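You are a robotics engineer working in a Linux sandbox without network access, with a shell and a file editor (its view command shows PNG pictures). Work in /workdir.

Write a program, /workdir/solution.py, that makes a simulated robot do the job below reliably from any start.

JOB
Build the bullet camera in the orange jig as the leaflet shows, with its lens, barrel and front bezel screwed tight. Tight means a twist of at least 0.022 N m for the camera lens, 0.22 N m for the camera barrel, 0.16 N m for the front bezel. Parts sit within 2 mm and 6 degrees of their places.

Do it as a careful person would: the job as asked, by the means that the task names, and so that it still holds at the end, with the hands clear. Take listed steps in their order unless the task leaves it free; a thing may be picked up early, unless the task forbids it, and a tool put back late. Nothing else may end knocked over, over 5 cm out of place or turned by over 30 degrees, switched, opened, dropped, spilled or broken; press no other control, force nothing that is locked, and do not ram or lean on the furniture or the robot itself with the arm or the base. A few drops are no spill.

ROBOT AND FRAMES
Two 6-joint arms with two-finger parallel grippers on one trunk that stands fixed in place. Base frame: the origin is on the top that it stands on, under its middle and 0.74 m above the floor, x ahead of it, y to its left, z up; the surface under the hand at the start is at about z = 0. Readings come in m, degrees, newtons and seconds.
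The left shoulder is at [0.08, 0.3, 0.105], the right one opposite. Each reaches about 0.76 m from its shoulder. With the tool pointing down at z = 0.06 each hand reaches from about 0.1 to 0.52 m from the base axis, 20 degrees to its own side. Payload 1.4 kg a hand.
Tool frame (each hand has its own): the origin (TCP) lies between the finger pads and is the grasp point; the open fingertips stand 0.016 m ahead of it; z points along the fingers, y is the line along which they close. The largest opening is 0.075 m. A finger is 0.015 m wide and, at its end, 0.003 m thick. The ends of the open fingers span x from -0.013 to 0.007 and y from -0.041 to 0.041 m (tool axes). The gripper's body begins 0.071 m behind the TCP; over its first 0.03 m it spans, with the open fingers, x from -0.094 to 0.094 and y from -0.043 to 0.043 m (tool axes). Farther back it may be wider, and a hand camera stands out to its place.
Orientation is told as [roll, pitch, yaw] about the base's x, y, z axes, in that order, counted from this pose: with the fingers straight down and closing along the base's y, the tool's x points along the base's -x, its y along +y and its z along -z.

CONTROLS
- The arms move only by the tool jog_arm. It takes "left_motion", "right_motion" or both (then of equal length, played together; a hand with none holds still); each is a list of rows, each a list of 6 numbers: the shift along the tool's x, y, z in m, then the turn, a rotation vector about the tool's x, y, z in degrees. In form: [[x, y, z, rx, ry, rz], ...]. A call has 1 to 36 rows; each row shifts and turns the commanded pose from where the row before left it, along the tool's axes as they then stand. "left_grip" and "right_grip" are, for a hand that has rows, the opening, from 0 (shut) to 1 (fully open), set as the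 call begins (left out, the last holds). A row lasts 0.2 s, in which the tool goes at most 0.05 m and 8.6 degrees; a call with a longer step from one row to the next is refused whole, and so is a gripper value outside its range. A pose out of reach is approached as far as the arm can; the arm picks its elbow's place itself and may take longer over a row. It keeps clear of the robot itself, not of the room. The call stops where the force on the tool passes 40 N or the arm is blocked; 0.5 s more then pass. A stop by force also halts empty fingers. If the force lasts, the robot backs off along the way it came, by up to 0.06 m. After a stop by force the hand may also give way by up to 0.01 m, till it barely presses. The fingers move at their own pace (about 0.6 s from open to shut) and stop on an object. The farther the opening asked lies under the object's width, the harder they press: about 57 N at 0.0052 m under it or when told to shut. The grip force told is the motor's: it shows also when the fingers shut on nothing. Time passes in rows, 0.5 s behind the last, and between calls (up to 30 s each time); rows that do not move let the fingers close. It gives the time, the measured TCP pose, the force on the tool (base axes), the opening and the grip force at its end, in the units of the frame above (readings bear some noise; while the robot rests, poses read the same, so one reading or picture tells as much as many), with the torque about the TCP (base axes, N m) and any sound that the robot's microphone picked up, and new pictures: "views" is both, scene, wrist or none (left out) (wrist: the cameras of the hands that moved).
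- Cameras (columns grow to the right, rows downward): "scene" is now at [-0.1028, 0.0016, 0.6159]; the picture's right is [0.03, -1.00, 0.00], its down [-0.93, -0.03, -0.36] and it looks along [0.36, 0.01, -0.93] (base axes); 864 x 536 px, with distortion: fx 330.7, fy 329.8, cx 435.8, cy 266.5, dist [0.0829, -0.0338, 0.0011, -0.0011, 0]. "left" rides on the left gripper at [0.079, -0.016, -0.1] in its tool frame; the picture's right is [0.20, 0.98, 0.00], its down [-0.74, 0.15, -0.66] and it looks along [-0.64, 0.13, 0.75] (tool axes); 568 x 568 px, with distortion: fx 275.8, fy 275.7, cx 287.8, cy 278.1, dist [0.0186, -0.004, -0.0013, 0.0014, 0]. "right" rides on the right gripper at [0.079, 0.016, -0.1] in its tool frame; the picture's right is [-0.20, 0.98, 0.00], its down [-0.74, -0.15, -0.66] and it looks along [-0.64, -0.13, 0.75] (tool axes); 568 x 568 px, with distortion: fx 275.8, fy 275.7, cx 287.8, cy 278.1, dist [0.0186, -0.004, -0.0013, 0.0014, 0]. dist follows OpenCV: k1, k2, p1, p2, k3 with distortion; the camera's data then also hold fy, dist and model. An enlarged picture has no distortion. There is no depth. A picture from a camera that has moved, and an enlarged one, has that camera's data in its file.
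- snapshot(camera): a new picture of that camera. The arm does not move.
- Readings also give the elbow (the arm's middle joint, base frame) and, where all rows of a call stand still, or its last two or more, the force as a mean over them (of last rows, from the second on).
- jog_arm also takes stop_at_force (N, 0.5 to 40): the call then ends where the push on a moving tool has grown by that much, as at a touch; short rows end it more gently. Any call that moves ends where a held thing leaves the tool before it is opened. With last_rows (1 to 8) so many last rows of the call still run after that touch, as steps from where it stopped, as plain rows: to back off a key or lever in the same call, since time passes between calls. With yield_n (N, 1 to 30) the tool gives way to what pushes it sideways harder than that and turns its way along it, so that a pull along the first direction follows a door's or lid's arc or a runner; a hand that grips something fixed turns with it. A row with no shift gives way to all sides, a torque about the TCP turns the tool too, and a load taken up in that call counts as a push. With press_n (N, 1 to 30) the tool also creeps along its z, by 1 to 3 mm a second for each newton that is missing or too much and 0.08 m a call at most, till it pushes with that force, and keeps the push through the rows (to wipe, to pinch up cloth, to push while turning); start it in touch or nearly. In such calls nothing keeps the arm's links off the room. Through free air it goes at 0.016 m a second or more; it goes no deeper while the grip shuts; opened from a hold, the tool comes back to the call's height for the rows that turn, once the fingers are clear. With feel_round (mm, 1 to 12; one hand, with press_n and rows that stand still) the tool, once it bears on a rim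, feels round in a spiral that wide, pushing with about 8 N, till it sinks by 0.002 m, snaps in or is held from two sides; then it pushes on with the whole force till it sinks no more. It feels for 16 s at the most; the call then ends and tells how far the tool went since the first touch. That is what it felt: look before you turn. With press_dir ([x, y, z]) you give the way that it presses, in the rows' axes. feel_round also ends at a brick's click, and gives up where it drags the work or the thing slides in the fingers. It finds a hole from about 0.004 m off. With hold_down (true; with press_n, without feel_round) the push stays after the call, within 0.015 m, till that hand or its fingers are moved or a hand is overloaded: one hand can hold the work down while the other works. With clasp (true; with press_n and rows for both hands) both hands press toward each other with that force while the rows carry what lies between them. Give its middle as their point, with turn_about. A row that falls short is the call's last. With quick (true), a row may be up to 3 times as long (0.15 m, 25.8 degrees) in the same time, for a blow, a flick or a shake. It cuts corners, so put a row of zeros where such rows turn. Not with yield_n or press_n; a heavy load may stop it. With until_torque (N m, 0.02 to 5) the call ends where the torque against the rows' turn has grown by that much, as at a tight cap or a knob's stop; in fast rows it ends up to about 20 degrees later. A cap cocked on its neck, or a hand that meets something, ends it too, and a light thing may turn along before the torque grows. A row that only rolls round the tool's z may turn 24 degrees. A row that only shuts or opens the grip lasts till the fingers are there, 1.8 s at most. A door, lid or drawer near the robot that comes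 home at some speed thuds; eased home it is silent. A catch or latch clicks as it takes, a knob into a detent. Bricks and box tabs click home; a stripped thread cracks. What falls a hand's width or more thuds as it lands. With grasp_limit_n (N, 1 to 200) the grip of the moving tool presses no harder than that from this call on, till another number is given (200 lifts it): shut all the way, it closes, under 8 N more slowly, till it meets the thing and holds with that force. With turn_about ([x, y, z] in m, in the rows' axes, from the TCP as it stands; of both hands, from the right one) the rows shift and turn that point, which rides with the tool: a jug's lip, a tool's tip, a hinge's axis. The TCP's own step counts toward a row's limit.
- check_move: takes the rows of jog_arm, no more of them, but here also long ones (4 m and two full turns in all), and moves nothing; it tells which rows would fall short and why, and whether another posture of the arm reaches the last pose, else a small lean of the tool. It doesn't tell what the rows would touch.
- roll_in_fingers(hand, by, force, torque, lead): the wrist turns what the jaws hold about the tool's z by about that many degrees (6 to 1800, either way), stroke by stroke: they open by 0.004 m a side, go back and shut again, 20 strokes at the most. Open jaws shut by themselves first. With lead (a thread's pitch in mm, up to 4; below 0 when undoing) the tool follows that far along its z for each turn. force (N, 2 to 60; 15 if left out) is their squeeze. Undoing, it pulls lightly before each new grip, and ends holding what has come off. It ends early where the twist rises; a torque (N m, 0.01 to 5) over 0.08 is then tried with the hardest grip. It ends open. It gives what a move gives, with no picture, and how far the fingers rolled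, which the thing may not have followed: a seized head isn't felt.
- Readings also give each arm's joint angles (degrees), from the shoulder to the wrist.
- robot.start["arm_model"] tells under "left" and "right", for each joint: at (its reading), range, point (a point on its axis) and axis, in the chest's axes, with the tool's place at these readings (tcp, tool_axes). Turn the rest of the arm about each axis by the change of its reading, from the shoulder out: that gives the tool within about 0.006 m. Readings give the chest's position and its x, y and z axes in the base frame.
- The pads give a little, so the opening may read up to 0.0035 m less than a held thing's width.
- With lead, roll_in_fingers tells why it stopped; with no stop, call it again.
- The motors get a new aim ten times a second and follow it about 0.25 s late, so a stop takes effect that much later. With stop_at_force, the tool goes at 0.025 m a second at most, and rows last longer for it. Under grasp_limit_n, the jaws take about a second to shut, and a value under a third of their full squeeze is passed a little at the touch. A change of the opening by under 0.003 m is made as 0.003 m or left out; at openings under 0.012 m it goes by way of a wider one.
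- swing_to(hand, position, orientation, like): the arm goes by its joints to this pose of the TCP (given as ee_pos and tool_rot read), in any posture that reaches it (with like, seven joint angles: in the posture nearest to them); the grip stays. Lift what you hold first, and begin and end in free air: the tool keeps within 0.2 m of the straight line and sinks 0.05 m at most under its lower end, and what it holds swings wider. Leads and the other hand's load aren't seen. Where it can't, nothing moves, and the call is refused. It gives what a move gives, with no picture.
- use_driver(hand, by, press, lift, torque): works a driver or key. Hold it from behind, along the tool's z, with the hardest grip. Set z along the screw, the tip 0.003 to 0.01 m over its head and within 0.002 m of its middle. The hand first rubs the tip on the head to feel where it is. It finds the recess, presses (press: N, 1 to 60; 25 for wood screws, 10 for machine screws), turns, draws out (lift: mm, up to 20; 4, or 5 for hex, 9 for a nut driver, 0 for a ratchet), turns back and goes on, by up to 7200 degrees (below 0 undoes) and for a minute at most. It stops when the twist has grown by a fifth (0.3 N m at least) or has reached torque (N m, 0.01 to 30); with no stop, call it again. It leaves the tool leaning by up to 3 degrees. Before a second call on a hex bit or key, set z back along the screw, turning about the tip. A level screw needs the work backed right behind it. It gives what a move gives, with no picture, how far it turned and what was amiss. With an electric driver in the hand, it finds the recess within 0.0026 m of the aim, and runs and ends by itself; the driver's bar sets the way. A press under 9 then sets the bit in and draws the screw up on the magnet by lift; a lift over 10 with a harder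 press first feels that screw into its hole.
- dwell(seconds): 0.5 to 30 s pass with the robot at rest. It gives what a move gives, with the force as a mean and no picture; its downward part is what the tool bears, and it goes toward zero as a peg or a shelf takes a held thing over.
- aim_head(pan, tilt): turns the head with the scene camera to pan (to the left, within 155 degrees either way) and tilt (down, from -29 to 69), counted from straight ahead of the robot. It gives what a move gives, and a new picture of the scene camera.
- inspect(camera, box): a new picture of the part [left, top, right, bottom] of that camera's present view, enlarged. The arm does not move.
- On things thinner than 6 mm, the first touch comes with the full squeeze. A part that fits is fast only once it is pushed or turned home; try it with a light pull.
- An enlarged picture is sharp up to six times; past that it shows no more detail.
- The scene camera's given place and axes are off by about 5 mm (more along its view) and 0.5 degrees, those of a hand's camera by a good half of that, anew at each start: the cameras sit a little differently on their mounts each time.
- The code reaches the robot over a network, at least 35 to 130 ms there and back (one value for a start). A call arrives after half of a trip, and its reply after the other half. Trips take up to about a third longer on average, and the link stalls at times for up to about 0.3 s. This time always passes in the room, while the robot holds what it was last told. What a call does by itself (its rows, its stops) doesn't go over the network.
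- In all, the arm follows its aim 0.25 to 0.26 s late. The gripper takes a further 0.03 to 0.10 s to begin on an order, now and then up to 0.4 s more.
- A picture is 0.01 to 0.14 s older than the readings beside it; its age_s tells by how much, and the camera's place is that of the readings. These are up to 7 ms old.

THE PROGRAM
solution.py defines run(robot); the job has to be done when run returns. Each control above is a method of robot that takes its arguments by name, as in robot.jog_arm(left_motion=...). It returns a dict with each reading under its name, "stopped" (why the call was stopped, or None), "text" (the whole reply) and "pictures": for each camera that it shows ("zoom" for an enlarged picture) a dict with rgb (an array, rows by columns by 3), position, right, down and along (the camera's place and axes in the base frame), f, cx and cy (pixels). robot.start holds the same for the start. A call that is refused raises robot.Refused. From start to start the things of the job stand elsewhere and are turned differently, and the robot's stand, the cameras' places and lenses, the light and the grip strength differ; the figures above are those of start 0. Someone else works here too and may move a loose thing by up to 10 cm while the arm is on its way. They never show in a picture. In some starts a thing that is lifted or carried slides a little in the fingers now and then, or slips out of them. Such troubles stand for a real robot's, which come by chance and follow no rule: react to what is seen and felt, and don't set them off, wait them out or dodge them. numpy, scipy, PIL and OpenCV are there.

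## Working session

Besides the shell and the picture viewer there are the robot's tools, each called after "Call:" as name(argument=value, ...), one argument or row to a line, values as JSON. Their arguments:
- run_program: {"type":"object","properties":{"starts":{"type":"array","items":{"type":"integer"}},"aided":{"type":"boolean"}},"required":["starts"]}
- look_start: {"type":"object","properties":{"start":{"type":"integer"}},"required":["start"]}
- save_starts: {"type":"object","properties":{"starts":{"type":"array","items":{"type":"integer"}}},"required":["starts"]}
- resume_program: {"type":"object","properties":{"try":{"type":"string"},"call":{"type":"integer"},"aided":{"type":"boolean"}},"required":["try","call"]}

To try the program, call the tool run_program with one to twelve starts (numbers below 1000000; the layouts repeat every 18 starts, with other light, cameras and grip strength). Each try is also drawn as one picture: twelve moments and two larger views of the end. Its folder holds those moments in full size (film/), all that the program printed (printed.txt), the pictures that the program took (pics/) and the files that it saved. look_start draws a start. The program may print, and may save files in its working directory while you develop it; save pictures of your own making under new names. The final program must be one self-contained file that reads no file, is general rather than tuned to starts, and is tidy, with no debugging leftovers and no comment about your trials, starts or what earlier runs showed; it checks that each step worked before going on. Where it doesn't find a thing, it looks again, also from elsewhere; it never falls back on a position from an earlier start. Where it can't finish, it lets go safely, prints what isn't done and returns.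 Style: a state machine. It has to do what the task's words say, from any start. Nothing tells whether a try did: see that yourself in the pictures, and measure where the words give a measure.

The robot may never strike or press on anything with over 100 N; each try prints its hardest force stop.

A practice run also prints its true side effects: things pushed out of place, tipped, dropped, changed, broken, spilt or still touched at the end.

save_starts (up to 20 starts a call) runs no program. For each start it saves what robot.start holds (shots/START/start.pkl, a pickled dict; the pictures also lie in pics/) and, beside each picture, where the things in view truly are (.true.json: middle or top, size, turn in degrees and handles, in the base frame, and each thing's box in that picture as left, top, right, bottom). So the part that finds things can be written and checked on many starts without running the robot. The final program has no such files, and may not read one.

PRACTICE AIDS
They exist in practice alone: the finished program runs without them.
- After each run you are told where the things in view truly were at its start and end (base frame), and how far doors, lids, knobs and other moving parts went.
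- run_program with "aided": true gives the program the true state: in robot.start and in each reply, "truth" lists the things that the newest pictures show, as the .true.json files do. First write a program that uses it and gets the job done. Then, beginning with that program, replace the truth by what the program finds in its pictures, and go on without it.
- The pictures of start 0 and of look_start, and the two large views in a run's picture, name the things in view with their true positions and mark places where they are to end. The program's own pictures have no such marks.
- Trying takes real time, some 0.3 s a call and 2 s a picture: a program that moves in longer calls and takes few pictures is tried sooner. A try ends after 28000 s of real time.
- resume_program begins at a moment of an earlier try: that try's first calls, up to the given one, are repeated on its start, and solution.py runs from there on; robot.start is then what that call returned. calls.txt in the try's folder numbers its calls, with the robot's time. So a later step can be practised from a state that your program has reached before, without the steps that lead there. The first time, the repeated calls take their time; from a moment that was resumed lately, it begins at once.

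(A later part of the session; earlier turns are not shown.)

```bash
cd /workdir && ls && wc src/*.py && cat src/a_geom.py src/b1_shape.py src/b2_kinds.py src/c_arm.py
```

```text
build.sh
dev
full.sh
lg.sh
mont.py
pics
rep.py
runs
shots
sm.sh
solution.py
src
start0
t.py
v.sh
  110   396  3018 src/a_geom.py
  153   941  7618 src/b1_shape.py
  159   937  6823 src/b2_kinds.py
   83   493  4041 src/c_arm.py
  170  1244 10538 src/d_vision.py
  104   631  4982 src/e_search.py
  117   432  4285 src/f_belief.py
  213   991  9622 src/g_hand.py
  177  1185  9685 src/h_scene.py
  175  1154  9521 src/i_plan.py
  518  2506 24474 src/j_job.py
 1979 10910 94607 total
"""Builds the bullet camera in the orange jig.

The parts are found by fitting edge models to enlarged pictures. The same fits
calibrate the arms, whose readings are some degrees off. A state machine then
takes the parts in the leaflet's order: find, plan, pick, fit, screw, check.

Lengths are in mm and angles in radians; a pose is a 4 x 4 matrix.
"""
from contextlib import suppress
from dataclasses import dataclass, field
from functools import cache, cached_property
from itertools import islice, product

import cv2
import numpy as np
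from scipy.spatial import ConvexHull
from scipy.spatial.transform import Rotation

DEG = np.pi / 180
X, Y, Z = np.eye(3)


class Setback(Exception):
    """A step did not work out; the state machine looks again and retries."""


class NoWay(Setback):
    """A move can't be planned; nothing has moved."""


# ---------------------------------------------------------------- poses

def shift(offset):
    """The pose (or stack of poses) of a pure translation."""
    offset = np.asarray(offset, float)
    pose = np.tile(np.eye(4), offset.shape[:-1] + (1, 1))
    pose[..., :3, 3] = offset
    return pose


def lift(height):
    return shift(np.multiply.outer(height, Z))


def turn(axis, angle=1.0):
    """The pose (or stack of poses) of a pure rotation by axis * angle."""
    vector = np.asarray(axis, float) * np.asarray(angle, float)[..., None]
    pose = np.tile(np.eye(4), vector.shape[:-1] + (1, 1))
    matrix = Rotation.from_rotvec(vector.reshape(-1, 3)).as_matrix()
    pose[..., :3, :3] = matrix.reshape(vector.shape + (3,))
    return pose


def turned(pose, axis, angle=1.0):
    """The pose turned about an outer axis through its own origin."""
    origin = pose[..., :3, 3]
    return shift(origin) @ turn(axis, angle) @ shift(-origin) @ pose


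def inv(pose):
    return np.linalg.inv(pose)


def apply(pose, points):
    return points @ np.swapaxes(pose[..., :3, :3], -1, -2) + pose[..., None, :3, 3]


def from_twist(twist):
    return shift(twist[..., :3]) @ turn(twist[..., 3:])


def to_twist(pose):
    return np.concatenate([pose[..., :3, 3], Rotation.from_matrix(pose[..., :3, :3]).as_rotvec()], -1)


def adjoint(pose):
    """Maps a small twist in the pose's own axes to the outer axes."""
    rotation = pose[:3, :3]
    result = np.zeros((6, 6))
    result[:3, :3] = result[3:, 3:] = rotation
    result[:3, 3:] = np.cross(pose[:3, 3], rotation.T).T
    return result


def between(start, end, count):
    """Poses along the straight way from start (left out) to end."""
    share = np.arange(1, count + 1)[:, None] / count
    return start @ from_twist(share * to_twist(inv(start) @ end))


def norm(vector):
    return np.linalg.norm(vector, axis=-1)


def unit(vector):
    return vector / (norm(vector)[..., None] + 1e-12)


def wrap(angle):
    return (angle + np.pi) % (2 * np.pi) - np.pi


def yaw_of(pose):
    return np.arctan2(pose[..., 1, 0], pose[..., 0, 0])


def tilt_of(pose):
    return np.arccos(np.clip(pose[..., 2, 2], -1, 1))



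# ---------------------------------------------------------------- shapes

class Shape:
    """A thing's edges, solids and colours in its own axes, z up from its foot."""

    def __init__(self, roughness=0.2):
        self.roughness = roughness
        self.edges = np.zeros((0, 2, 3))
        self.skin = np.zeros((0, 3))
        self.flanks, self.tubes, self.hulls, self.paints = [], [], [], []

    @cached_property
    def middle(self):
        return (self.skin.min(0) + self.skin.max(0)) / 2

    @cached_property
    def radius(self):
        return norm(self.skin - self.middle).max()

    @cached_property
    def height(self):
        return self.skin[:, 2].max()

    @staticmethod
    def ring(radius, z, at=(0, 0), count=16):
        angle = np.arange(count) * 2 * np.pi / count
        return np.c_[at[0] + radius * np.cos(angle), at[1] + radius * np.sin(angle), np.full(count, z)]

    def _add_edges(self, points, stretches):
        self.edges = np.concatenate([self.edges, np.stack(np.broadcast_arrays(points, stretches), 1)])
        return self

    def circle(self, radius, z, at=(0, 0), count=48):
        stretch = 2 * np.pi * radius / max(count, 1)
        return self._add_edges(self.ring(radius, z, at, count), np.cross(Z, self.ring(stretch, 0, count=count)))

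    def line(self, corners, count=8):
        for start, end in zip(np.array(corners[:-1], float), np.array(corners[1:], float)):
            self._add_edges(start + np.linspace(0.1, 0.9, count)[:, None] * (end - start),
                            (end - start) / max(count, 1))
        return self

    def rectangle(self, half, z, at=(0, 0), count=8):
        signs = (1, 1), (-1, 1), (-1, -1), (1, -1), (1, 1)
        return self.line([(at[0] + a * half[0], at[1] + b * half[1], z) for a, b in signs], count)

    def tube(self, radius, low, high, bore=0, at=(0, 0), rims=(48, 48), flank=6):
        """An upright tube, with so many edge points on its two rims and on each flank."""
        for z, count in zip((low, high), rims):
            for rim in filter(None, (radius, bore)):
                self.circle(rim, z, at, count)
        self.tubes.append((np.array(at), radius, bore, low, high))
        if flank:
            levels = low + (high - low) * np.linspace(0.1, 0.9, flank)
            self.flanks.append((np.array(at), radius, levels, Z * (high - low) / flank))
        levels = np.linspace(low, high, 2 + int((high - low) / max(6, radius / 2)))
        self.skin = np.vstack([self.skin] + [self.ring(radius, z, at, 4 * int(2 + radius / 5)) for z in levels])
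        return self

    def sleeve(self, radius, low, high, bore=0, bevel=0.4):
        """A tube with chamfered rims."""
        self.tube(radius, low + bevel, high - bevel, bore, rims=(40, 40), flank=6 if high - low > 8 else 1)
        return self.tube(radius - bevel, low, high, bore and bore + bevel, rims=(24, 24), flank=0)

    def hull(self, corners):
        """A convex solid without edges to look for."""
        self.hulls.append(np.unique(ConvexHull(corners).equations.round(4), axis=0))
        self.skin = np.vstack([self.skin, corners])
        return self

    def box(self, half, low, high, at=(0, 0), rims=(8, 8)):
        self.rectangle(half, low, at, rims[0]).rectangle(half, high, at, rims[1])
        return self.hull([(at[0] + a * half[0], at[1] + b * half[1], z)
                          for a in (-1, 0, 1) for b in (-1, 0, 1) for z in (low, high)])

    def paint(self, colour, *rings):
        """Notes the colour that the thing has on these rings of (radius, z)."""
        self.paints.append((colour, np.vstack([self.ring(*ring) for ring in rings])))
        return self

    def outline(self, eye):
        """The edge points that are seen from eye, and the stretch of edge that each stands for."""
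        edges = [self.edges]
        for at, radius, levels, stretch in self.flanks:
            toward = eye[:2] - at
            spread = np.arccos(min(1, radius / norm(toward)))
            for angle in np.arctan2(toward[1], toward[0]) + np.array([spread, -spread]):
                points = [*(at + radius * np.array([np.cos(angle), np.sin(angle)])), 0] + levels[:, None] * Z
                edges.append(np.stack(np.broadcast_arrays(points, stretch), 1))
        edges = np.concatenate(edges)
        return edges[~self.hides(edges[:, 0], eye)].transpose(1, 0, 2)

    def hides(self, points, eye, grow=-0.12):
        """Which of the points the solids, grown by so much, hide from eye."""
        rays = eye - points + 1e-9
        hidden = np.zeros(len(points), bool)
        a = (rays[:, :2] ** 2).sum(1)
        for at, radius, bore, low, high in self.tubes:
            b, c = ((points[:, :2] - at) * rays[:, :2]).sum(1), ((points[:, :2] - at) ** 2).sum(1)
            ends = (np.array([[low - grow], [high + grow]]) - points[:, 2]) / rays[:, 2]
            root = np.sqrt(np.maximum(b * b - a * (c - (radius + grow) ** 2), 0))
            enter = np.maximum(np.maximum(ends.min(0), 0), (-b - root) / a)
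            leave = np.minimum(np.minimum(ends.max(0), 1), (-b + root) / a)
            widest = np.maximum(enter * (a * enter + 2 * b), leave * (a * leave + 2 * b)) + c
            hidden |= (leave > enter) & ((widest > (bore - grow) ** 2) | (bore == 0))
        for planes in self.hulls:
            if (planes @ [*eye, 1]).max() < 12:
                continue  # A camera's own housing hides nothing.
            rate = rays @ planes[:, :3].T
            meet = (grow - planes[:, 3] - points @ planes[:, :3].T) / rate
            hidden |= np.where(rate > 0, meet, 1).min(1) > np.where(rate < 0, meet, 0).max(1)
        return hidden

    def distance(self, points):
        """How far the points are at least from the solids; below zero inside."""
        result = np.full(points.shape[:-1], np.inf)
        for at, radius, bore, low, high in self.tubes:
            out = norm(points[..., :2] - at)
            across = np.maximum(out - radius, bore - out) if bore else out - radius
            along = np.maximum(low - points[..., 2], points[..., 2] - high)
            result = np.minimum(result, np.maximum(across, along))
        for planes in self.hulls:
            result = np.minimum(result, (points @ planes[:, :3].T + planes[:, 3]).max(-1))
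        return result


def gap(shape, poses, solids):
    """The least distance, up to 30, between the shape at each of the poses and the (shape, pose) solids."""
    stack = poses.reshape(-1, 4, 4)
    result = np.full(len(stack), 30.0)
    middles = apply(stack, shape.middle[None])[:, 0]
    for other, pose in solids:
        near = other.distance(apply(inv(pose), middles)) < shape.radius + result
        near[near] = shape.distance(apply(inv(stack[near]) @ pose, other.middle[None])[:, 0]) < other.radius + 30
        if near.any():
            relative = inv(pose) @ stack[near]
            result[near] = np.min([result[near], other.distance(apply(relative, shape.skin)).min(1),
                                   shape.distance(apply(inv(relative), other.skin)).min(1)], axis=0)
    return result.reshape(poses.shape[:-2])


def in_sight(points, eye, solids):
    """Which of the points none of the (shape, pose) solids hides from eye."""
    result = np.ones(len(points), bool)
    rays = unit(points - eye)
    for shape, pose in solids:
        toward = pose[:3, :3] @ shape.middle + pose[:3, 3] - eye
        near = result & (toward @ toward - (rays @ toward) ** 2 < shape.radius ** 2)
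        if near.any():
            result[near] = ~shape.hides(apply(inv(pose), points[near]), apply(inv(pose), eye)[0], grow=0.4)
    return result


RODS = (-17, 0), (17, 0)


def jig_shape():
    shape = Shape().box((55, 40), 0, 6, rims=(12, 12)).box((30.3, 24.2), 6, 10, rims=(12, 0))
    shape.rectangle((30.3, 24.2), 18, count=12).rectangle((19.3, 14.9), 18, count=4)
    for a in (-1, 1):
        shape.box((6.4, 24.2), 10, 18, (a * 23.8, 0), (0, 0)).box((30.3, 5.4), 10, 18, (0, a * 18.7), (0, 0))
        for b in (-1, 1):
            shape.circle(3.6, 6, (a * 46.8, b * 31.4), 8)
    return shape.paint("orange", (22.5, 18))


def ribbed_board_shape():
    shape = Shape().box((85, 80), 0, 8, rims=(20, 20))
    for x, y, apart, half in (-44, 42, 15, 26), (44, 42, 12, 15), (44, -42, 12, 15), (-44, -42, 12, 15):
        for side in (-1, 1):
            shape.box((2.5, half), 8, 16, (x + side * apart, y), (0, 3))
    return shape.paint("wood", (75, 8), (25, 8))


def peg_board_shape():
    shape = Shape().box((75, 45), 0, 8, rims=(20, 20)).tube(11.5, 8, 15, 7.3, (50, -24), (16, 16), 0)
    shape.tube(7.3, 8, 9, at=(50, -24), rims=(0, 0), flank=0)
    for at in (-50, -24), (-50, 24), (0, -24), (0, 24):
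        shape.tube(2, 8, 12, at=at, rims=(0, 0), flank=1)
    return shape.paint("wood", (38, 8), (15, 8))


def leaflet_shape():
    corners = [(-210, 55, 265), (-210, -96, 0), (210, -96, 0), (210, 55, 265), (-210, 55, 265)]
    return Shape().line(corners, 40).hull(corners + [(-210, 96, 0), (210, 96, 0)])


def cap_shape():
    shape = Shape().box((17.1, 12.5), 0, 13, rims=(4, 0)).sleeve(29, 13, 23).tube(24, 23, 35, rims=(24, 64))
    for at in RODS:
        shape.tube(4, 35, 39, at=at, rims=(12, 12), flank=2).tube(2, 39, 74, at=at, rims=(0, 0), flank=16)
        shape.tube(0.78, 74, 77.1, at=at, rims=(0, 8), flank=0)
    return shape.paint("pale", (10, 35), (22, 35))


def ring_shape():
    return Shape().sleeve(29, 0, 4, 25.55).paint("blue", (27.2, 4))


def board_shape(thickness=1.6, bore=0, chips=None):
    shape = Shape().tube(23, 0, thickness, bore, rims=(64, 64), flank=0)
    for at in RODS:
        shape.circle(2.5, thickness, at, 20)
    for a, b, row in product((-1, 1), (-1, 1), (-3, 0, 3)) if chips else ():
        shape.rectangle((1.65, 0.9), 2.4, (a * chips[0], b * chips[1] + row), 2)
    return shape


def power_board_shape():
    shape = board_shape(chips=(12.5, 12)).box((7, 7.7), 1.6, 10.3, (0, -6), (5, 5)).rectangle((7.3, 2.5), 10.7, (0, -6), 4)
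    shape.box((7, 4), 1.6, 10.4, (0, 11), (5, 5)).rectangle((5.5, 2.05), 10.7, (0, 11), 5)
    return shape.paint("green", (21.3, 1.6))


def sensor_board_shape():
    shape = board_shape(chips=(11, 13.5)).sleeve(9.5, 1.2, 13.6, 6.35)
    for y in (-16.5, 16.5):
        shape.rectangle((3.5, 3), 2.7, (0, y), 4)
    return shape.paint("red", (21.3, 1.6))


def diode_ring_shape():
    shape = board_shape(6, 9.73)
    for angle in np.array([30, 54, 78, 102, 126, 150]) * DEG:
        for side in (-18, 18):
            at = side * np.cos(angle), side * np.sin(angle)
            shape.tube(2.6, 6, 9.5, at=at, rims=(8, 0), flank=1).circle(1.6, 10.2, at, 6)
    return shape.paint("dark", (12, 6))


def lens_shape():
    shape = Shape().tube(6, 0, 7, rims=(24, 24), flank=3).tube(7.1, 7, 15, rims=(24, 0), flank=5)
    shape.tube(8.5, 15, 29, rims=(24, 32), flank=8).tube(7.6, 29, 30, rims=(0, 32), flank=0).circle(6, 30, count=24)
    return shape.paint("dark", (8.5, 27), (8.5, 19), (7.1, 10))


def sleeve_shape(radius, bore, height, colour):
    shape = Shape().sleeve(radius, 0, height, bore)
    return shape.paint(colour, ((radius + bore) / 2, height), (radius, 0.7 * height), (radius, 0.3 * height))


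def barrel_shape():
    shape = Shape().tube(29, 0, 57.6, 24.6, rims=(0, 0), flank=12).tube(26.1, 57, 65, 24.8, rims=(0, 48), flank=2)
    for z in 0.6, 45.8, 48.8, 57.6:
        shape.circle(29, z)
    return shape.paint("pale", (29, 30), (29, 53))


def bezel_shape():
    shape = Shape(roughness=0.45).tube(29.8, 0.2, 13.7, rims=(64, 64)).circle(22.2, 14, count=64)
    return shape.paint("dark", (26, 14), (30, 7))


FINGERTIP = 15.5


def finger_shape(opening):
    """The outlines of both fingers as the hand's own camera sees them."""
    shape = Shape()
    for side in (-1, 1):
        for corners, count in (([(5, 0, 14.9), (-4.6, 0, 14.9)], 4), ([(6.6, 0.3, 14.9), (6.6, 2, 14.9)], 2),
                               ([(-4.6, 0, 14.9), (-17.6, 0, 0), (-41, 1.65, -25)], 10),
                               ([(6.6, 3.05, 14), (6.6, 7.65, -12.2), (6.6, 15.1, -30)], 12)):
            shape.line((np.array(corners) + Y * opening / 2) * [1, side, 1], count)
    shape.skin = shape.edges[:, 0]
    return shape


@cache
def hand_shape(opening):
    """The solids of a gripper with its camera and motor."""
    shape = Shape()
    sections = [(FINGERTIP, -6, 3), (-12, -29, 7.7), (-42, -54, 19), (-71, -94, 24)]
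    for side in (-1, 1):
        rings = np.array([[(x, side * (opening / 2 + y), z) for x in (7, (7 + back) / 2, back) for y in (0, thick)]
                          for z, back, thick in sections])
        for low, high in zip(rings, rings[1:]):
            shape.hull(np.linspace(low, high, 6).reshape(-1, 3))
    camera = Shape().box((16, 34), -16, 16).skin
    shape.hull(apply(shift([88, 0, -112]) @ turn(Y, -41 * DEG), camera)).box((51, 46), -92, -71, (-44, 0), (0, 0))
    return shape.tube(32, -200, -92, at=(-44, 0), rims=(0, 0), flank=0)


@dataclass(eq=False)
class Kind:
    """A sort of thing, and for a part how it is held."""
    name: str
    shape: Shape
    symmetry: int = 0       # in how many turns about its axis it looks the same; 0: in any
    grip: tuple = ()        # radius and height where it is held, and how far the fingertips go past there
    squeeze: float = 20     # newtons
    may_lie: bool = False
    wall: float = 0         # the radius of its wall, if it is held by that


JIG = Kind("jig", jig_shape(), 2)
RIBBED_BOARD = Kind("ribbed board", ribbed_board_shape(), 1)
PEG_BOARD = Kind("peg board", peg_board_shape(), 1)
LEAFLET = Kind("leaflet", leaflet_shape(), 1)
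CAP = Kind("tail cap", cap_shape(), 2, (29, 18, 6), 30)
RING = Kind("sealing ring", ring_shape(), 0, (2, 2, 2.2), 15, wall=27)
POWER = Kind("power board", power_board_shape(), 1, (23, 0.8, 4.5))
BRASS = Kind("brass spacer", sleeve_shape(5, 2.55, 12.4, "brass"), 0, (5, 7.5, 4.5), may_lie=True)
SENSOR = Kind("sensor board", sensor_board_shape(), 2, (9.5, 9, 4.5))
LENS = Kind("camera lens", lens_shape(), 0, (8.5, 24, 5.5), may_lie=True)
NYLON = Kind("nylon spacer", sleeve_shape(5, 2.55, 14, "pale"), 0, (5, 8.5, 5), may_lie=True)
DIODES = Kind("diode ring", diode_ring_shape(), 2, (23, 3, 6))
HOOD = Kind("lens hood", sleeve_shape(12.5, 9.2, 17.3, "dark"), 0, (12.5, 12, 5), 2, may_lie=True)
BARREL = Kind("camera barrel", barrel_shape(), 0, (29, 30, 9), may_lie=True)
BEZEL = Kind("front bezel", bezel_shape(), 0, (30, 8.5, 5.5))

# ---------------------------------------------------------------- arms

class Kinematics:
    """One arm's geometry, as read from its motors and as calibrated.

    Its six angles have the same sense in both arms: the tool's rotation is
    Rz(q0) Ry(q1 + q2 + q3) Rx(q4) Rz(q5).
    """
    SHOULDER = np.array([20.0, 0, 105])
    UPPER_ARM = np.array([0, 0, 264.0])
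    FOREARM = np.array([-60.0, 0, 245])
    WRIST = np.array([0, 0, 74.0])
    HAND = np.array([44, 0, 166.3])
    HAND_MASS_AT = np.array([-37.0, 0, -110, 1])
    AXES = np.array([Z, Y, Y, Y, X, Z])
    LIMITS = np.array([[-145, -87, 8, -87, -80, -117], [145, 117, 174, 87, 80, 117]]) * DEG
    LINKS = {1: Shape().box((36, 50), -35, 300, rims=(0, 0)),
             2: Shape().box((40, 36), -30, 275, (-50, 0), (0, 0)),
             3: Shape().tube(36, -30, 45, rims=(0, 0)).box((66, 31), 45, 105, (-33, 0), (0, 0))}

    def __init__(self, foot):
        self.foot = foot
        self.offset = np.zeros(6)
        self.sag = np.zeros(6)
        self.stand = np.eye(4)

    def frames(self, joints):
        """The frames of the six joints and of the tool, as read."""
        links = [self.foot, self.SHOULDER, self.UPPER_ARM, self.FOREARM, self.WRIST, np.zeros(3)]
        steps = shift(links) @ turn(self.AXES, joints)
        frames = [steps[..., 0, :, :]]
        for index in range(1, 6):
            frames.append(frames[-1] @ steps[..., index, :, :])
        return np.stack(frames + [frames[-1] @ shift(self.HAND)], -3)

    def read_pose(self, joints):
        return self.frames(joints)[..., 6, :, :]

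    def read_joints(self, pose):
        """The inverse of read_pose; NaN where the arm is too short."""
        wrist = pose[..., :3, 3] - pose[..., :3, :3] @ self.HAND - self.foot
        swing = np.arctan2(wrist[..., 1], wrist[..., 0])
        hand = turn(Z, -swing) @ pose
        pitch = np.arctan2(hand[..., 0, 2], hand[..., 2, 2]) % (2 * np.pi)
        out = norm(wrist[..., :2]) - self.SHOULDER[0] - self.WRIST[2] * np.sin(pitch)
        up = wrist[..., 2] - self.SHOULDER[2] - self.WRIST[2] * np.cos(pitch)
        upper, fore = norm(self.UPPER_ARM), norm(self.FOREARM)
        with np.errstate(invalid="ignore"):
            bend = np.arccos((out ** 2 + up ** 2 - upper ** 2 - fore ** 2) / (2 * upper * fore))
        shoulder = np.arctan2(out, up) - np.arctan2(fore * np.sin(bend), upper + fore * np.cos(bend))
        elbow = bend - np.arctan2(self.FOREARM[0], self.FOREARM[2])
        return np.stack([swing, shoulder, elbow, pitch - shoulder - elbow,
                         -np.arcsin(np.clip(hand[..., 1, 2], -1, 1)),
                         np.arctan2(hand[..., 1, 0], hand[..., 1, 1])], -1)

    def screws(self, joints):
        """Each joint's twist in the base frame, and the lever of the hand's weight about it."""
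        frames = self.stand @ self.frames(joints)
        axes = np.einsum("...jab,jb->...ja", frames[..., :6, :3, :3], self.AXES)
        points = frames[..., :6, :3, 3]
        mass = (frames[..., 6:, :3, :] @ self.HAND_MASS_AT)
        return np.concatenate([np.cross(points, axes), axes], -1), np.cross(mass - points, axes)[..., 2]

    def true_pose(self, joints):
        joints = joints + self.offset
        return self.stand @ self.read_pose(joints + self.sag * self.screws(joints)[1])

    def joints_for(self, pose):
        """The inverse of true_pose."""
        sagged = self.read_joints(inv(self.stand) @ pose)
        return sagged - self.sag * self.screws(np.nan_to_num(sagged))[1] - self.offset

    def links(self, joints):
        """The arm's links as (shape, pose) solids."""
        frames = self.stand @ self.frames(joints + self.offset)
        return [(shape, frames[..., index, :, :]) for index, shape in self.LINKS.items()]

    def slack(self, pose):
        """How far the joint nearest to its end is from it; below zero if out of reach."""
        joints = self.joints_for(pose)
        return np.nan_to_num(np.minimum(joints - self.LIMITS[0], self.LIMITS[1] - joints).min(-1), nan=-1)
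```

```bash
cd /workdir && cat src/g_hand.py src/i_plan.py
```

```text
# ---------------------------------------------------------------- the robot

class Link:
    """Calls the robot and keeps its latest readings."""

    def __init__(self, robot):
        self.robot = robot
        self.readings = dict(robot.start)

    def __call__(self, control, **arguments):
        try:
            reply = getattr(self.robot, control)(**arguments)
        except self.robot.Refused as refusal:
            raise Setback(f"{control} was refused: {refusal}") from refusal
        self.readings.update(reply)
        return reply


def pose_of_picture(picture):
    axes = np.column_stack([picture["right"], picture["down"], picture["along"]])
    return shift(1000 * np.array(picture["position"])) @ turn(Rotation.from_matrix(axes).as_rotvec())


class Camera:
    """A camera on a carrier, the head or a hand, with a mount that is only roughly known."""

    def __init__(self, link, name, carrier, mount):
        self.link, self.name, self.carrier, self.mount = link, name, carrier, mount
        self.lens = link.robot.start["pictures"][name]
        self.size = np.array(self.lens["rgb"].shape[1::-1])

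    def guess(self):
        return self.carrier.guess() @ self.mount.guess()

    def pixels(self, points):
        points = apply(inv(self.guess().pose), points)
        flat = np.clip(points[:, :2] / np.maximum(points[:, 2:], 1), -1.3, 1.3)
        square = (flat ** 2).sum(1, keepdims=True)
        first, second = self.lens.get("dist", (0, 0))[:2]
        return flat * (1 + first * square + second * square ** 2) * self.lens["f"] + [self.lens["cx"], self.lens["cy"]]

    def faces(self, point):
        pixel = self.pixels(point[None])[0]
        return (pixel > 20).all() and (pixel < self.size - 20).all()

    def look(self, points):
        """An enlarged picture that takes in the points."""
        pixels = np.clip(self.pixels(points), 0, self.size)
        half = self.size / 2 * np.clip((np.ptp(pixels, axis=0) / self.size).max(), 1 / 6, 1)
        middle = np.clip((pixels.min(0) + pixels.max(0)) / 2, half, self.size - half)
        box = np.rint([*(middle - half), *(middle + half)]).astype(int).tolist()
        return View(self.link("inspect", camera=self.name, box=box)["pictures"]["zoom"], self.guess().pose)


class Head:
    def __init__(self, link, belief):
        self.link, self.belief = link, belief
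        self.pose = pose_of_picture(link.robot.start["pictures"]["scene"])
        self.camera = Camera(link, "scene", self, Unknown(belief, np.eye(4), spread(5, 9, 0.5, 0.5)))

    def guess(self):
        return self.belief.certain(self.pose)

    def aim(self, pan, tilt):
        self.pose = pose_of_picture(self.link("aim_head", pan=pan, tilt=tilt)["pictures"]["scene"])
        self.camera.mount.loosen(spread(0.5, 0.5, 0.1, 0.1))


class Hand:
    """One arm with its gripper and camera. Poses are true ones; joint angles are as read."""
    WIDEST = 75
    SHORT = "out of reach"
    # What the arm's calibration leaves unexplained, and over what travel that changes.
    WOBBLE, WOBBLE_TRAVEL = spread(0.6, 0.6, 0.17, 0.17), 200
    # The first joint bears no weight, so the arm stays behind its motor by up to this angle.
    BACKLASH = np.array([0.15, 0, 0, 0, 0, 0]) * DEG
    lag = 0 * BACKLASH

    def __init__(self, link, belief, side):
        self.link, self.side = link, side
        self.outward = 1 if side == "left" else -1
        self.arm = Kinematics(ARM_FEET[side])
        self.stand = Unknown(belief, self.arm.stand, spread(10, 4, 0.7, 1))
        self.offset = Unknown(belief, self.arm.offset, np.diag(np.square([1, 1, 1.5, 3, 3, 2])) * DEG ** 2)
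        self.arm.sag[:] = np.array([0, 0.0004, 0.0004, 0.01, 0.008, 0]) * DEG
        self.sag = Unknown(belief, self.arm.sag, np.diag(np.square([0, 0.001, 0.002, 0.003, 0.003, 0])) * DEG ** 2)
        self.wobble = Unknown(belief, np.eye(4), self.WOBBLE)
        mount = inv(self.read_pose) @ pose_of_picture(link.robot.start["pictures"][side])
        self.camera = Camera(link, side, self, Unknown(belief, mount, spread(2.2, 4, 0.25, 0.25)))
        self.aim = self.read_pose
        self.load = None
        self.calibrated = False

    def reading(self, name):
        return np.array(self.link.readings[f"{self.side}_{name}"], float)

    @property
    def read_pose(self):
        turning = Rotation.from_euler("xyz", self.reading("tool_rot"), degrees=True).as_rotvec()
        return shift(1000 * self.reading("ee_pos")) @ turn(turning) @ turn(Y, np.pi)

    @property
    def joints(self):
        return self.arm.read_joints(self.read_pose) + self.lag

    @property
    def aimed_joints(self):
        return self.arm.read_joints(self.aim)

    @property
    def opening(self):
        return 1000 * float(self.reading("width"))

    @property
    def shape(self):
        return hand_shape(round(self.opening))

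    @property
    def pose(self):
        return self.arm.true_pose(self.joints) @ self.wobble.value

    def guess(self):
        pose = self.arm.true_pose(self.joints)
        screws, levers = self.arm.screws(self.joints + self.arm.offset)
        slopes = (adjoint(self.arm.stand) @ self.stand.slopes
                  + screws.T @ (self.offset.slopes + levers[:, None] * self.sag.slopes))
        return Guess(pose, adjoint(inv(pose)) @ slopes) @ self.wobble.guess()

    def grips(self, part):
        """Whether the fingers stand as far apart as the part is wide."""
        radius = part.kind.grip[0]
        return abs(self.opening + 1.2 - 2 * radius) < min(radius, 3)

    def solids(self):
        return [(self.shape, self.pose)] + self.arm.links(self.joints)

    def joints_for(self, poses):
        return self.arm.joints_for(poses @ inv(self.wobble.value))

    def _jog(self, aims, **options):
        """Sends the rows that lead through the aims; tells why they were cut short, if they were."""
        rows, before, joints = [], self.read_pose, self.joints
        for aim in aims:
            step = to_twist(inv(self.aim) @ aim)
            row = np.r_[np.round(step[:3] / 1000, 4), np.round(step[3:] / DEG, 2)]
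            self.aim = self.aim @ from_twist(np.r_[row[:3] * 1000, row[3:] * DEG])
            rows.append(row.tolist())
        reply = self.link("jog_arm", **{f"{self.side}_motion": rows}, **options)
        reason = reply["stopped"] or (self.SHORT if self.SHORT in reply["text"] else None)
        if reason:
            self.aim, aims = self.read_pose, []
        motors = self.arm.read_joints(self.read_pose)
        for passed in [*(self.arm.read_joints(aim) for aim in aims[:-3]), motors]:
            joints = np.clip(joints, passed - self.BACKLASH, passed + self.BACKLASH)
        self.lag = joints - motors
        moved = to_twist(inv(before) @ self.read_pose)
        keep = np.exp(-(15 + norm(moved[:3]) + 100 * norm(moved[3:])) / self.WOBBLE_TRAVEL)
        self.wobble.become(Guess(from_twist(keep * to_twist(self.wobble.value)), keep * self.wobble.slopes),
                           (1 - keep ** 2) * self.WOBBLE)
        return reason

    def follow(self, path, pace=35, rest=0, **options):
        """Moves through the joint angles of path, at pace mm a row, and then rests for so many rows."""
        fine = np.concatenate([path[:1]] + [np.linspace(a, b, 21)[1:] for a, b in zip(path, path[1:])])
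        poses = self.arm.read_pose(fine)
        steps = to_twist(inv(poses[:-1]) @ poses[1:])
        effort = np.maximum(norm(steps[:, :3]) / pace, norm(steps[:, 3:]) / (min(pace, 7) * DEG))
        effort = np.r_[0, np.cumsum(effort + 1e-6)]
        marks = np.linspace(0, effort[-1], int(effort[-1]) + 2)[1:]
        aims = list(self.arm.read_pose(np.column_stack([np.interp(marks, effort, angles) for angles in fine.T])))
        aims += aims[-1:] * rest
        for first in range(0, len(aims), 36):
            reason = self._jog(aims[first:first + 36], **options)
            if reason:
                return reason
        return None

    def glide(self, *poses, pace=8, **options):
        """Moves straight from pose to pose."""
        path = [self.aimed_joints]
        for pose in poses:
            start = self.arm.true_pose(path[-1]) @ self.wobble.value
            path.extend(self.joints_for(between(start, pose, 1 + int(norm(pose[:3, 3] - start[:3, 3]) / 8))))
        if not np.isfinite(path).all():
            raise Setback("a pose is out of reach")
        return self.follow(np.clip(path, *self.arm.LIMITS), pace, **options)

    def expect_no(self, stop):
        if stop:
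            raise Setback(f"the {self.side} arm was stopped: {stop}")

    def error(self, pose):
        """How far the tool is from the pose, in base axes."""
        return self.pose[:3, 3] - pose[:3, 3]

    def settle(self, pose, tolerance=0.5, tries=4):
        """Corrects the aim until the tool, free in the air, has truly come to the pose."""
        for _ in range(tries):
            if norm(self.error(pose) * [1, 1, 0.5]) < tolerance:
                break
            wanted = self.joints_for(pose)
            wanted += np.clip(3 * (wanted - self.joints), -self.BACKLASH, self.BACKLASH)
            stopped = self.follow(np.array([self.aimed_joints, wanted]), 5, rest=1)
            trail = to_twist(inv(self.aim) @ self.read_pose)
            if stopped or norm(trail[:3]) > 8:
                raise Setback(f"the {self.side} hand met something")
            self.aim = self.aim @ from_twist(0.35 * trail)

    def grip(self, opening, force=200):
        share = float(np.clip(opening / self.WIDEST, 0, 1))
        self._jog([self.aim] * 2, grasp_limit_n=force, **{f"{self.side}_grip": share})


# ---------------------------------------------------------------- planning

AZIMUTHS = np.arange(0, 360, 15) * DEG
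PITCHES = np.array([0, 7, -7, 14, -14, 22, -22, 30, -30, 40, -40, 50, -50, 58, -58]) * DEG
OFFSETS = np.array([[0, 0, 0], [0, 0, -1.5], [0, 0, -3], [0, 0, -4.5], [-2.5, 0, 0], [3.5, 0, 0]])
PLAY = 4  # between a part and each open finger


@cache
def grasps(kind):
    """The tool poses, in a part's axes, that hold it: by azimuth, pitch and offset."""
    _, height, past = kind.grip
    return (turn(Z, AZIMUTHS)[:, None, None] @ shift([0, kind.wall, height]) @ turn(Y, np.pi + PITCHES)[:, None]
            @ shift(OFFSETS + (past - FINGERTIP) * Z))


@cache
def weakness(kind):
    """What speaks against each pitch and offset because little of the pads bears on the part."""
    x, z = (axis.ravel() for axis in np.meshgrid(np.arange(-17, 7, 0.5), np.arange(0, FINGERTIP, 0.25)))
    inside = np.clip(np.min([FINGERTIP - z, 7 - x, 0.75 * (x + 17.6) - 0.66 * z], axis=0) / 3, 0, 1)
    pad = np.c_[x, np.full(x.size, kind.grip[0] - 0.7), z]
    contact = (kind.shape.distance(apply(grasps(kind)[0], pad)) < 0) @ inside
    share = np.minimum(contact / contact[0, 0], 1)
    return np.where(share > 0.3, 3 * (1 - share) + norm(OFFSETS) / 3, np.inf)


@dataclass
class Move:
    """How a part gets from where it is to a goal."""
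    cost: float
    hand: Hand
    grasp: np.ndarray
    goal: np.ndarray


class Planner:
    """Chooses grasps, viewpoints and ways that keep the arms clear of everything known."""

    def __init__(self, scene):
        self.scene = scene
        self.random = np.random.default_rng(0)

    def clearance(self, hand, joints, solids=None):
        """The room around a hand, its load and its forearm at each set of joint angles."""
        solids = solids or self.scene.solids(hand, hand.load) + [TABLE]
        poses = hand.arm.true_pose(joints)
        bodies = [(hand.shape, poses)] + hand.arm.links(joints)[1:]
        if hand.load:
            bodies.append((hand.load.shape, poses @ hand.load.unknown.value))
        return np.min([gap(shape, where, solids) for shape, where in bodies], axis=0)

    @staticmethod
    def raised(hand, pose, height):
        """The pose, with the fingertips and their load at least that high, leaning as far as the arm needs."""
        lowest = apply(pose, hand.shape.skin)[:, 2].min()
        if hand.load:
            lowest = min(lowest, apply(pose @ hand.load.unknown.value, hand.load.shape.skin)[:, 2].min())
        pose = lift(max(0.0, height - lowest)) @ pose
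        leans = turned(pose, unit(np.cross(pose[:3, 3] - hand.arm.foot, Z)), np.arange(0, 70, 3) * DEG)
        return leans[np.minimum(hand.arm.slack(leans), DEG).argmax()]

    def route(self, hand, goal, solids):
        """Joint angles that lead a hand to the goal pose, over and round the solids."""
        start, end = hand.aimed_joints, hand.joints_for(goal)
        if not np.isfinite(end).all():
            raise NoWay("a pose is out of reach")
        short = norm(hand.error(goal)[:2]) < 50
        best = -np.inf, None
        for attempt, height in enumerate([0] * int(short) + [85, 120, 160] + [130] * 25):
            vias = [hand.joints_for(self.raised(hand, pose, height)) for pose in (hand.pose, goal)]
            if attempt > 3:
                vias.insert(1, np.mean(vias, 0) + self.random.normal(0, [15, 15, 15, 10, 5, 30]) * DEG)
            corners = np.clip([start, *vias, end], *hand.arm.LIMITS)
            if not np.isfinite(corners).all():
                continue
            path = np.concatenate([np.linspace(a, b, 2 + int(abs(b - a).max() / DEG / 2))
                                   for a, b in zip(corners, corners[1:])])
            room = self.clearance(hand, path, solids)
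            places = hand.arm.true_pose(path)[:, :3, 3]
            needed = np.minimum(18, np.minimum(room[0] - 1 + 0.15 * np.maximum(norm(places - places[0]) - 30, 0),
                                               room[-1] - 1 + 0.15 * np.maximum(norm(places - places[-1]) - 30, 0)))
            best = max(best, ((room - needed).min(), path), key=lambda way: way[0])
            if best[0] >= 0:
                break
        if best[0] < -8:
            raise NoWay("no free way was found")
        return best[1]

    def viewpoints(self, hand, things, distance, direction=None, avoid=None):
        """Tool poses from which the hand's camera sees the things well, the best first.

        It looks from about that distance, from the given direction, or across the direction to avoid.
        """
        count = 6000
        middle = np.mean([thing.middle for thing in things], 0)
        yaw, pitch, roll = (self.random.uniform(-1, 1, (count, 3)) * [180, 45, 20] * DEG).T
        poses = turn(Z, yaw) @ turn(Y, np.pi + pitch) @ turn(X, roll)
        sight = unit(np.c_[self.random.uniform([-0.5, -0.7], [0.5, 0.1], (count, 2)), np.ones(count)])
        sight = sight * distance * self.random.uniform(0.9, 1.7, (count, 1))
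        poses[:, :3, 3] = middle - apply(poses @ hand.camera.mount.value, sight[:, None])[:, 0]
        poses = poses[(hand.arm.slack(poses) > 5 * DEG) & (poses[:, 2, 3] > 75)]
        poses = np.concatenate([[hand.pose], poses])
        eyes = (poses @ hand.camera.mount.value)[:, :3, 3]
        cost = norm(eyes - middle) / distance + 0.1 * norm(hand.joints_for(poses) - hand.joints)
        if direction is not None:
            cost += 2 * norm(unit(eyes - middle) - unit(direction))
        if avoid is not None:
            cost += 1.5 * (unit(eyes - middle) @ unit(avoid)) ** 2
            cost[0] -= 0.3
        order = np.argsort(cost)[:1200]
        order = order[self.clearance(hand, hand.joints_for(poses[order])) > 28][:40]
        for thing in things:
            solids, pose = self.scene.solids(hand, thing), thing.pose
            for index in order:
                points = apply(pose, thing.shape.outline(apply(inv(pose), eyes[index])[0])[0])
                seen = in_sight(points, eyes[index], solids + [(hand.shape, poses[index])])
                cost[index] += 3 * (1 - seen.mean()) / len(things)
        return poses[order[cost[order].argsort()]]

    @staticmethod
    def _strain(hand, tools, rise):
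        """What speaks against each tool pose, from which the hand has to rise so far, for the arm."""
        slack = np.minimum(hand.arm.slack(tools), hand.arm.slack(lift(rise) @ tools)) / DEG
        lean = (np.pi - tilt_of(tools)) / DEG
        cost = lean / 15 + 3 / np.clip(slack, 2, 12) + 0.3 * hand.arm.joints_for(tools)[..., 5] ** 2
        return np.where((slack > 1) & (lean < 62), cost, np.inf)

    @staticmethod
    def _crowding(hand, kind, tools, solids):
        """What speaks against each tool pose for lack of room, with the fingers open and shut."""
        room = np.minimum(*(gap(hand_shape(round(2 * (kind.grip[0] + play))), tools, solids) for play in (PLAY, 0)))
        for shape, frames in hand.arm.links(hand.arm.joints_for(tools))[1:]:
            room = np.minimum(room, gap(shape, frames, solids) - 5)
        return np.where(room > 0.7, 6 / np.clip(room, 0.7, 8) - 0.75, np.inf)

    def can_place(self, hand, tool, rise):
        """Whether a hand has the reach and the room to bring its load down to this tool pose."""
        solids = self.scene.solids(hand.load, *self.scene.hands) + [TABLE]
        return hand.arm.slack(lift([0, rise]) @ tool).min() > -0.5 * DEG and gap(hand.shape, tool, solids) > -1

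    def move(self, part, goal, rise, any_turn=False):
        """The best Move of a part to the goal, which it has to come down to by rise."""
        solids = self.scene.solids(part, *self.scene.hands) + [TABLE]
        holds, count = grasps(part.kind), len(AZIMUTHS)
        twists = np.arange(0, count, 1 if any_turn else count // (part.kind.symmetry or count))
        ends = (np.arange(count) + twists[:, None]) % count
        best = Move(np.inf, None, None, None)
        for hand in self.scene.hands:
            tools = np.array([part.pose @ holds, goal @ holds])
            costs = np.array([self._strain(hand, *end) for end in zip(tools, (25, rise))]) + weakness(part.kind) / 2
            unchecked = np.isfinite(costs)
            while True:
                totals = costs[0] + costs[1][ends]
                twist, *hold = np.unravel_index(np.argsort(totals, None)[:40], totals.shape)
                chosen = np.zeros_like(unchecked)
                chosen[0][tuple(hold)] = chosen[1][ends[twist, hold[0]], hold[1], hold[2]] = True
                chosen &= unchecked
                if totals.min() >= best.cost or not chosen.any():
                    break
                costs[chosen] += self._crowding(hand, part.kind, tools[chosen], solids)
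                unchecked &= ~chosen
            if totals.min() < best.cost:
                best = Move(totals.min(), hand, holds[tuple(hold)][0], goal @ turn(Z, AZIMUTHS[twists[twist[0]]]))
        return best

    def free_spots(self, part):
        """Poses on the bare table with room for a part and a hand, the handiest first."""
        spots = table_grid(15)
        reach = np.min([abs(norm(spots - foot) - 280) for foot in ARM_FEET.values()], axis=0)
        space = Shape().tube(part.shape.radius + 25, 0, 120, rims=(0, 0))
        room = gap(space, shift(spots), self.scene.solids(part, *self.scene.hands))
        cost = norm(spots - part.middle) + 2 * reach + abs(spots[:, 1]) - 8 * room
        return shift(spots[np.argsort(np.where(room > 0, cost, np.inf))[:40:5]])
```

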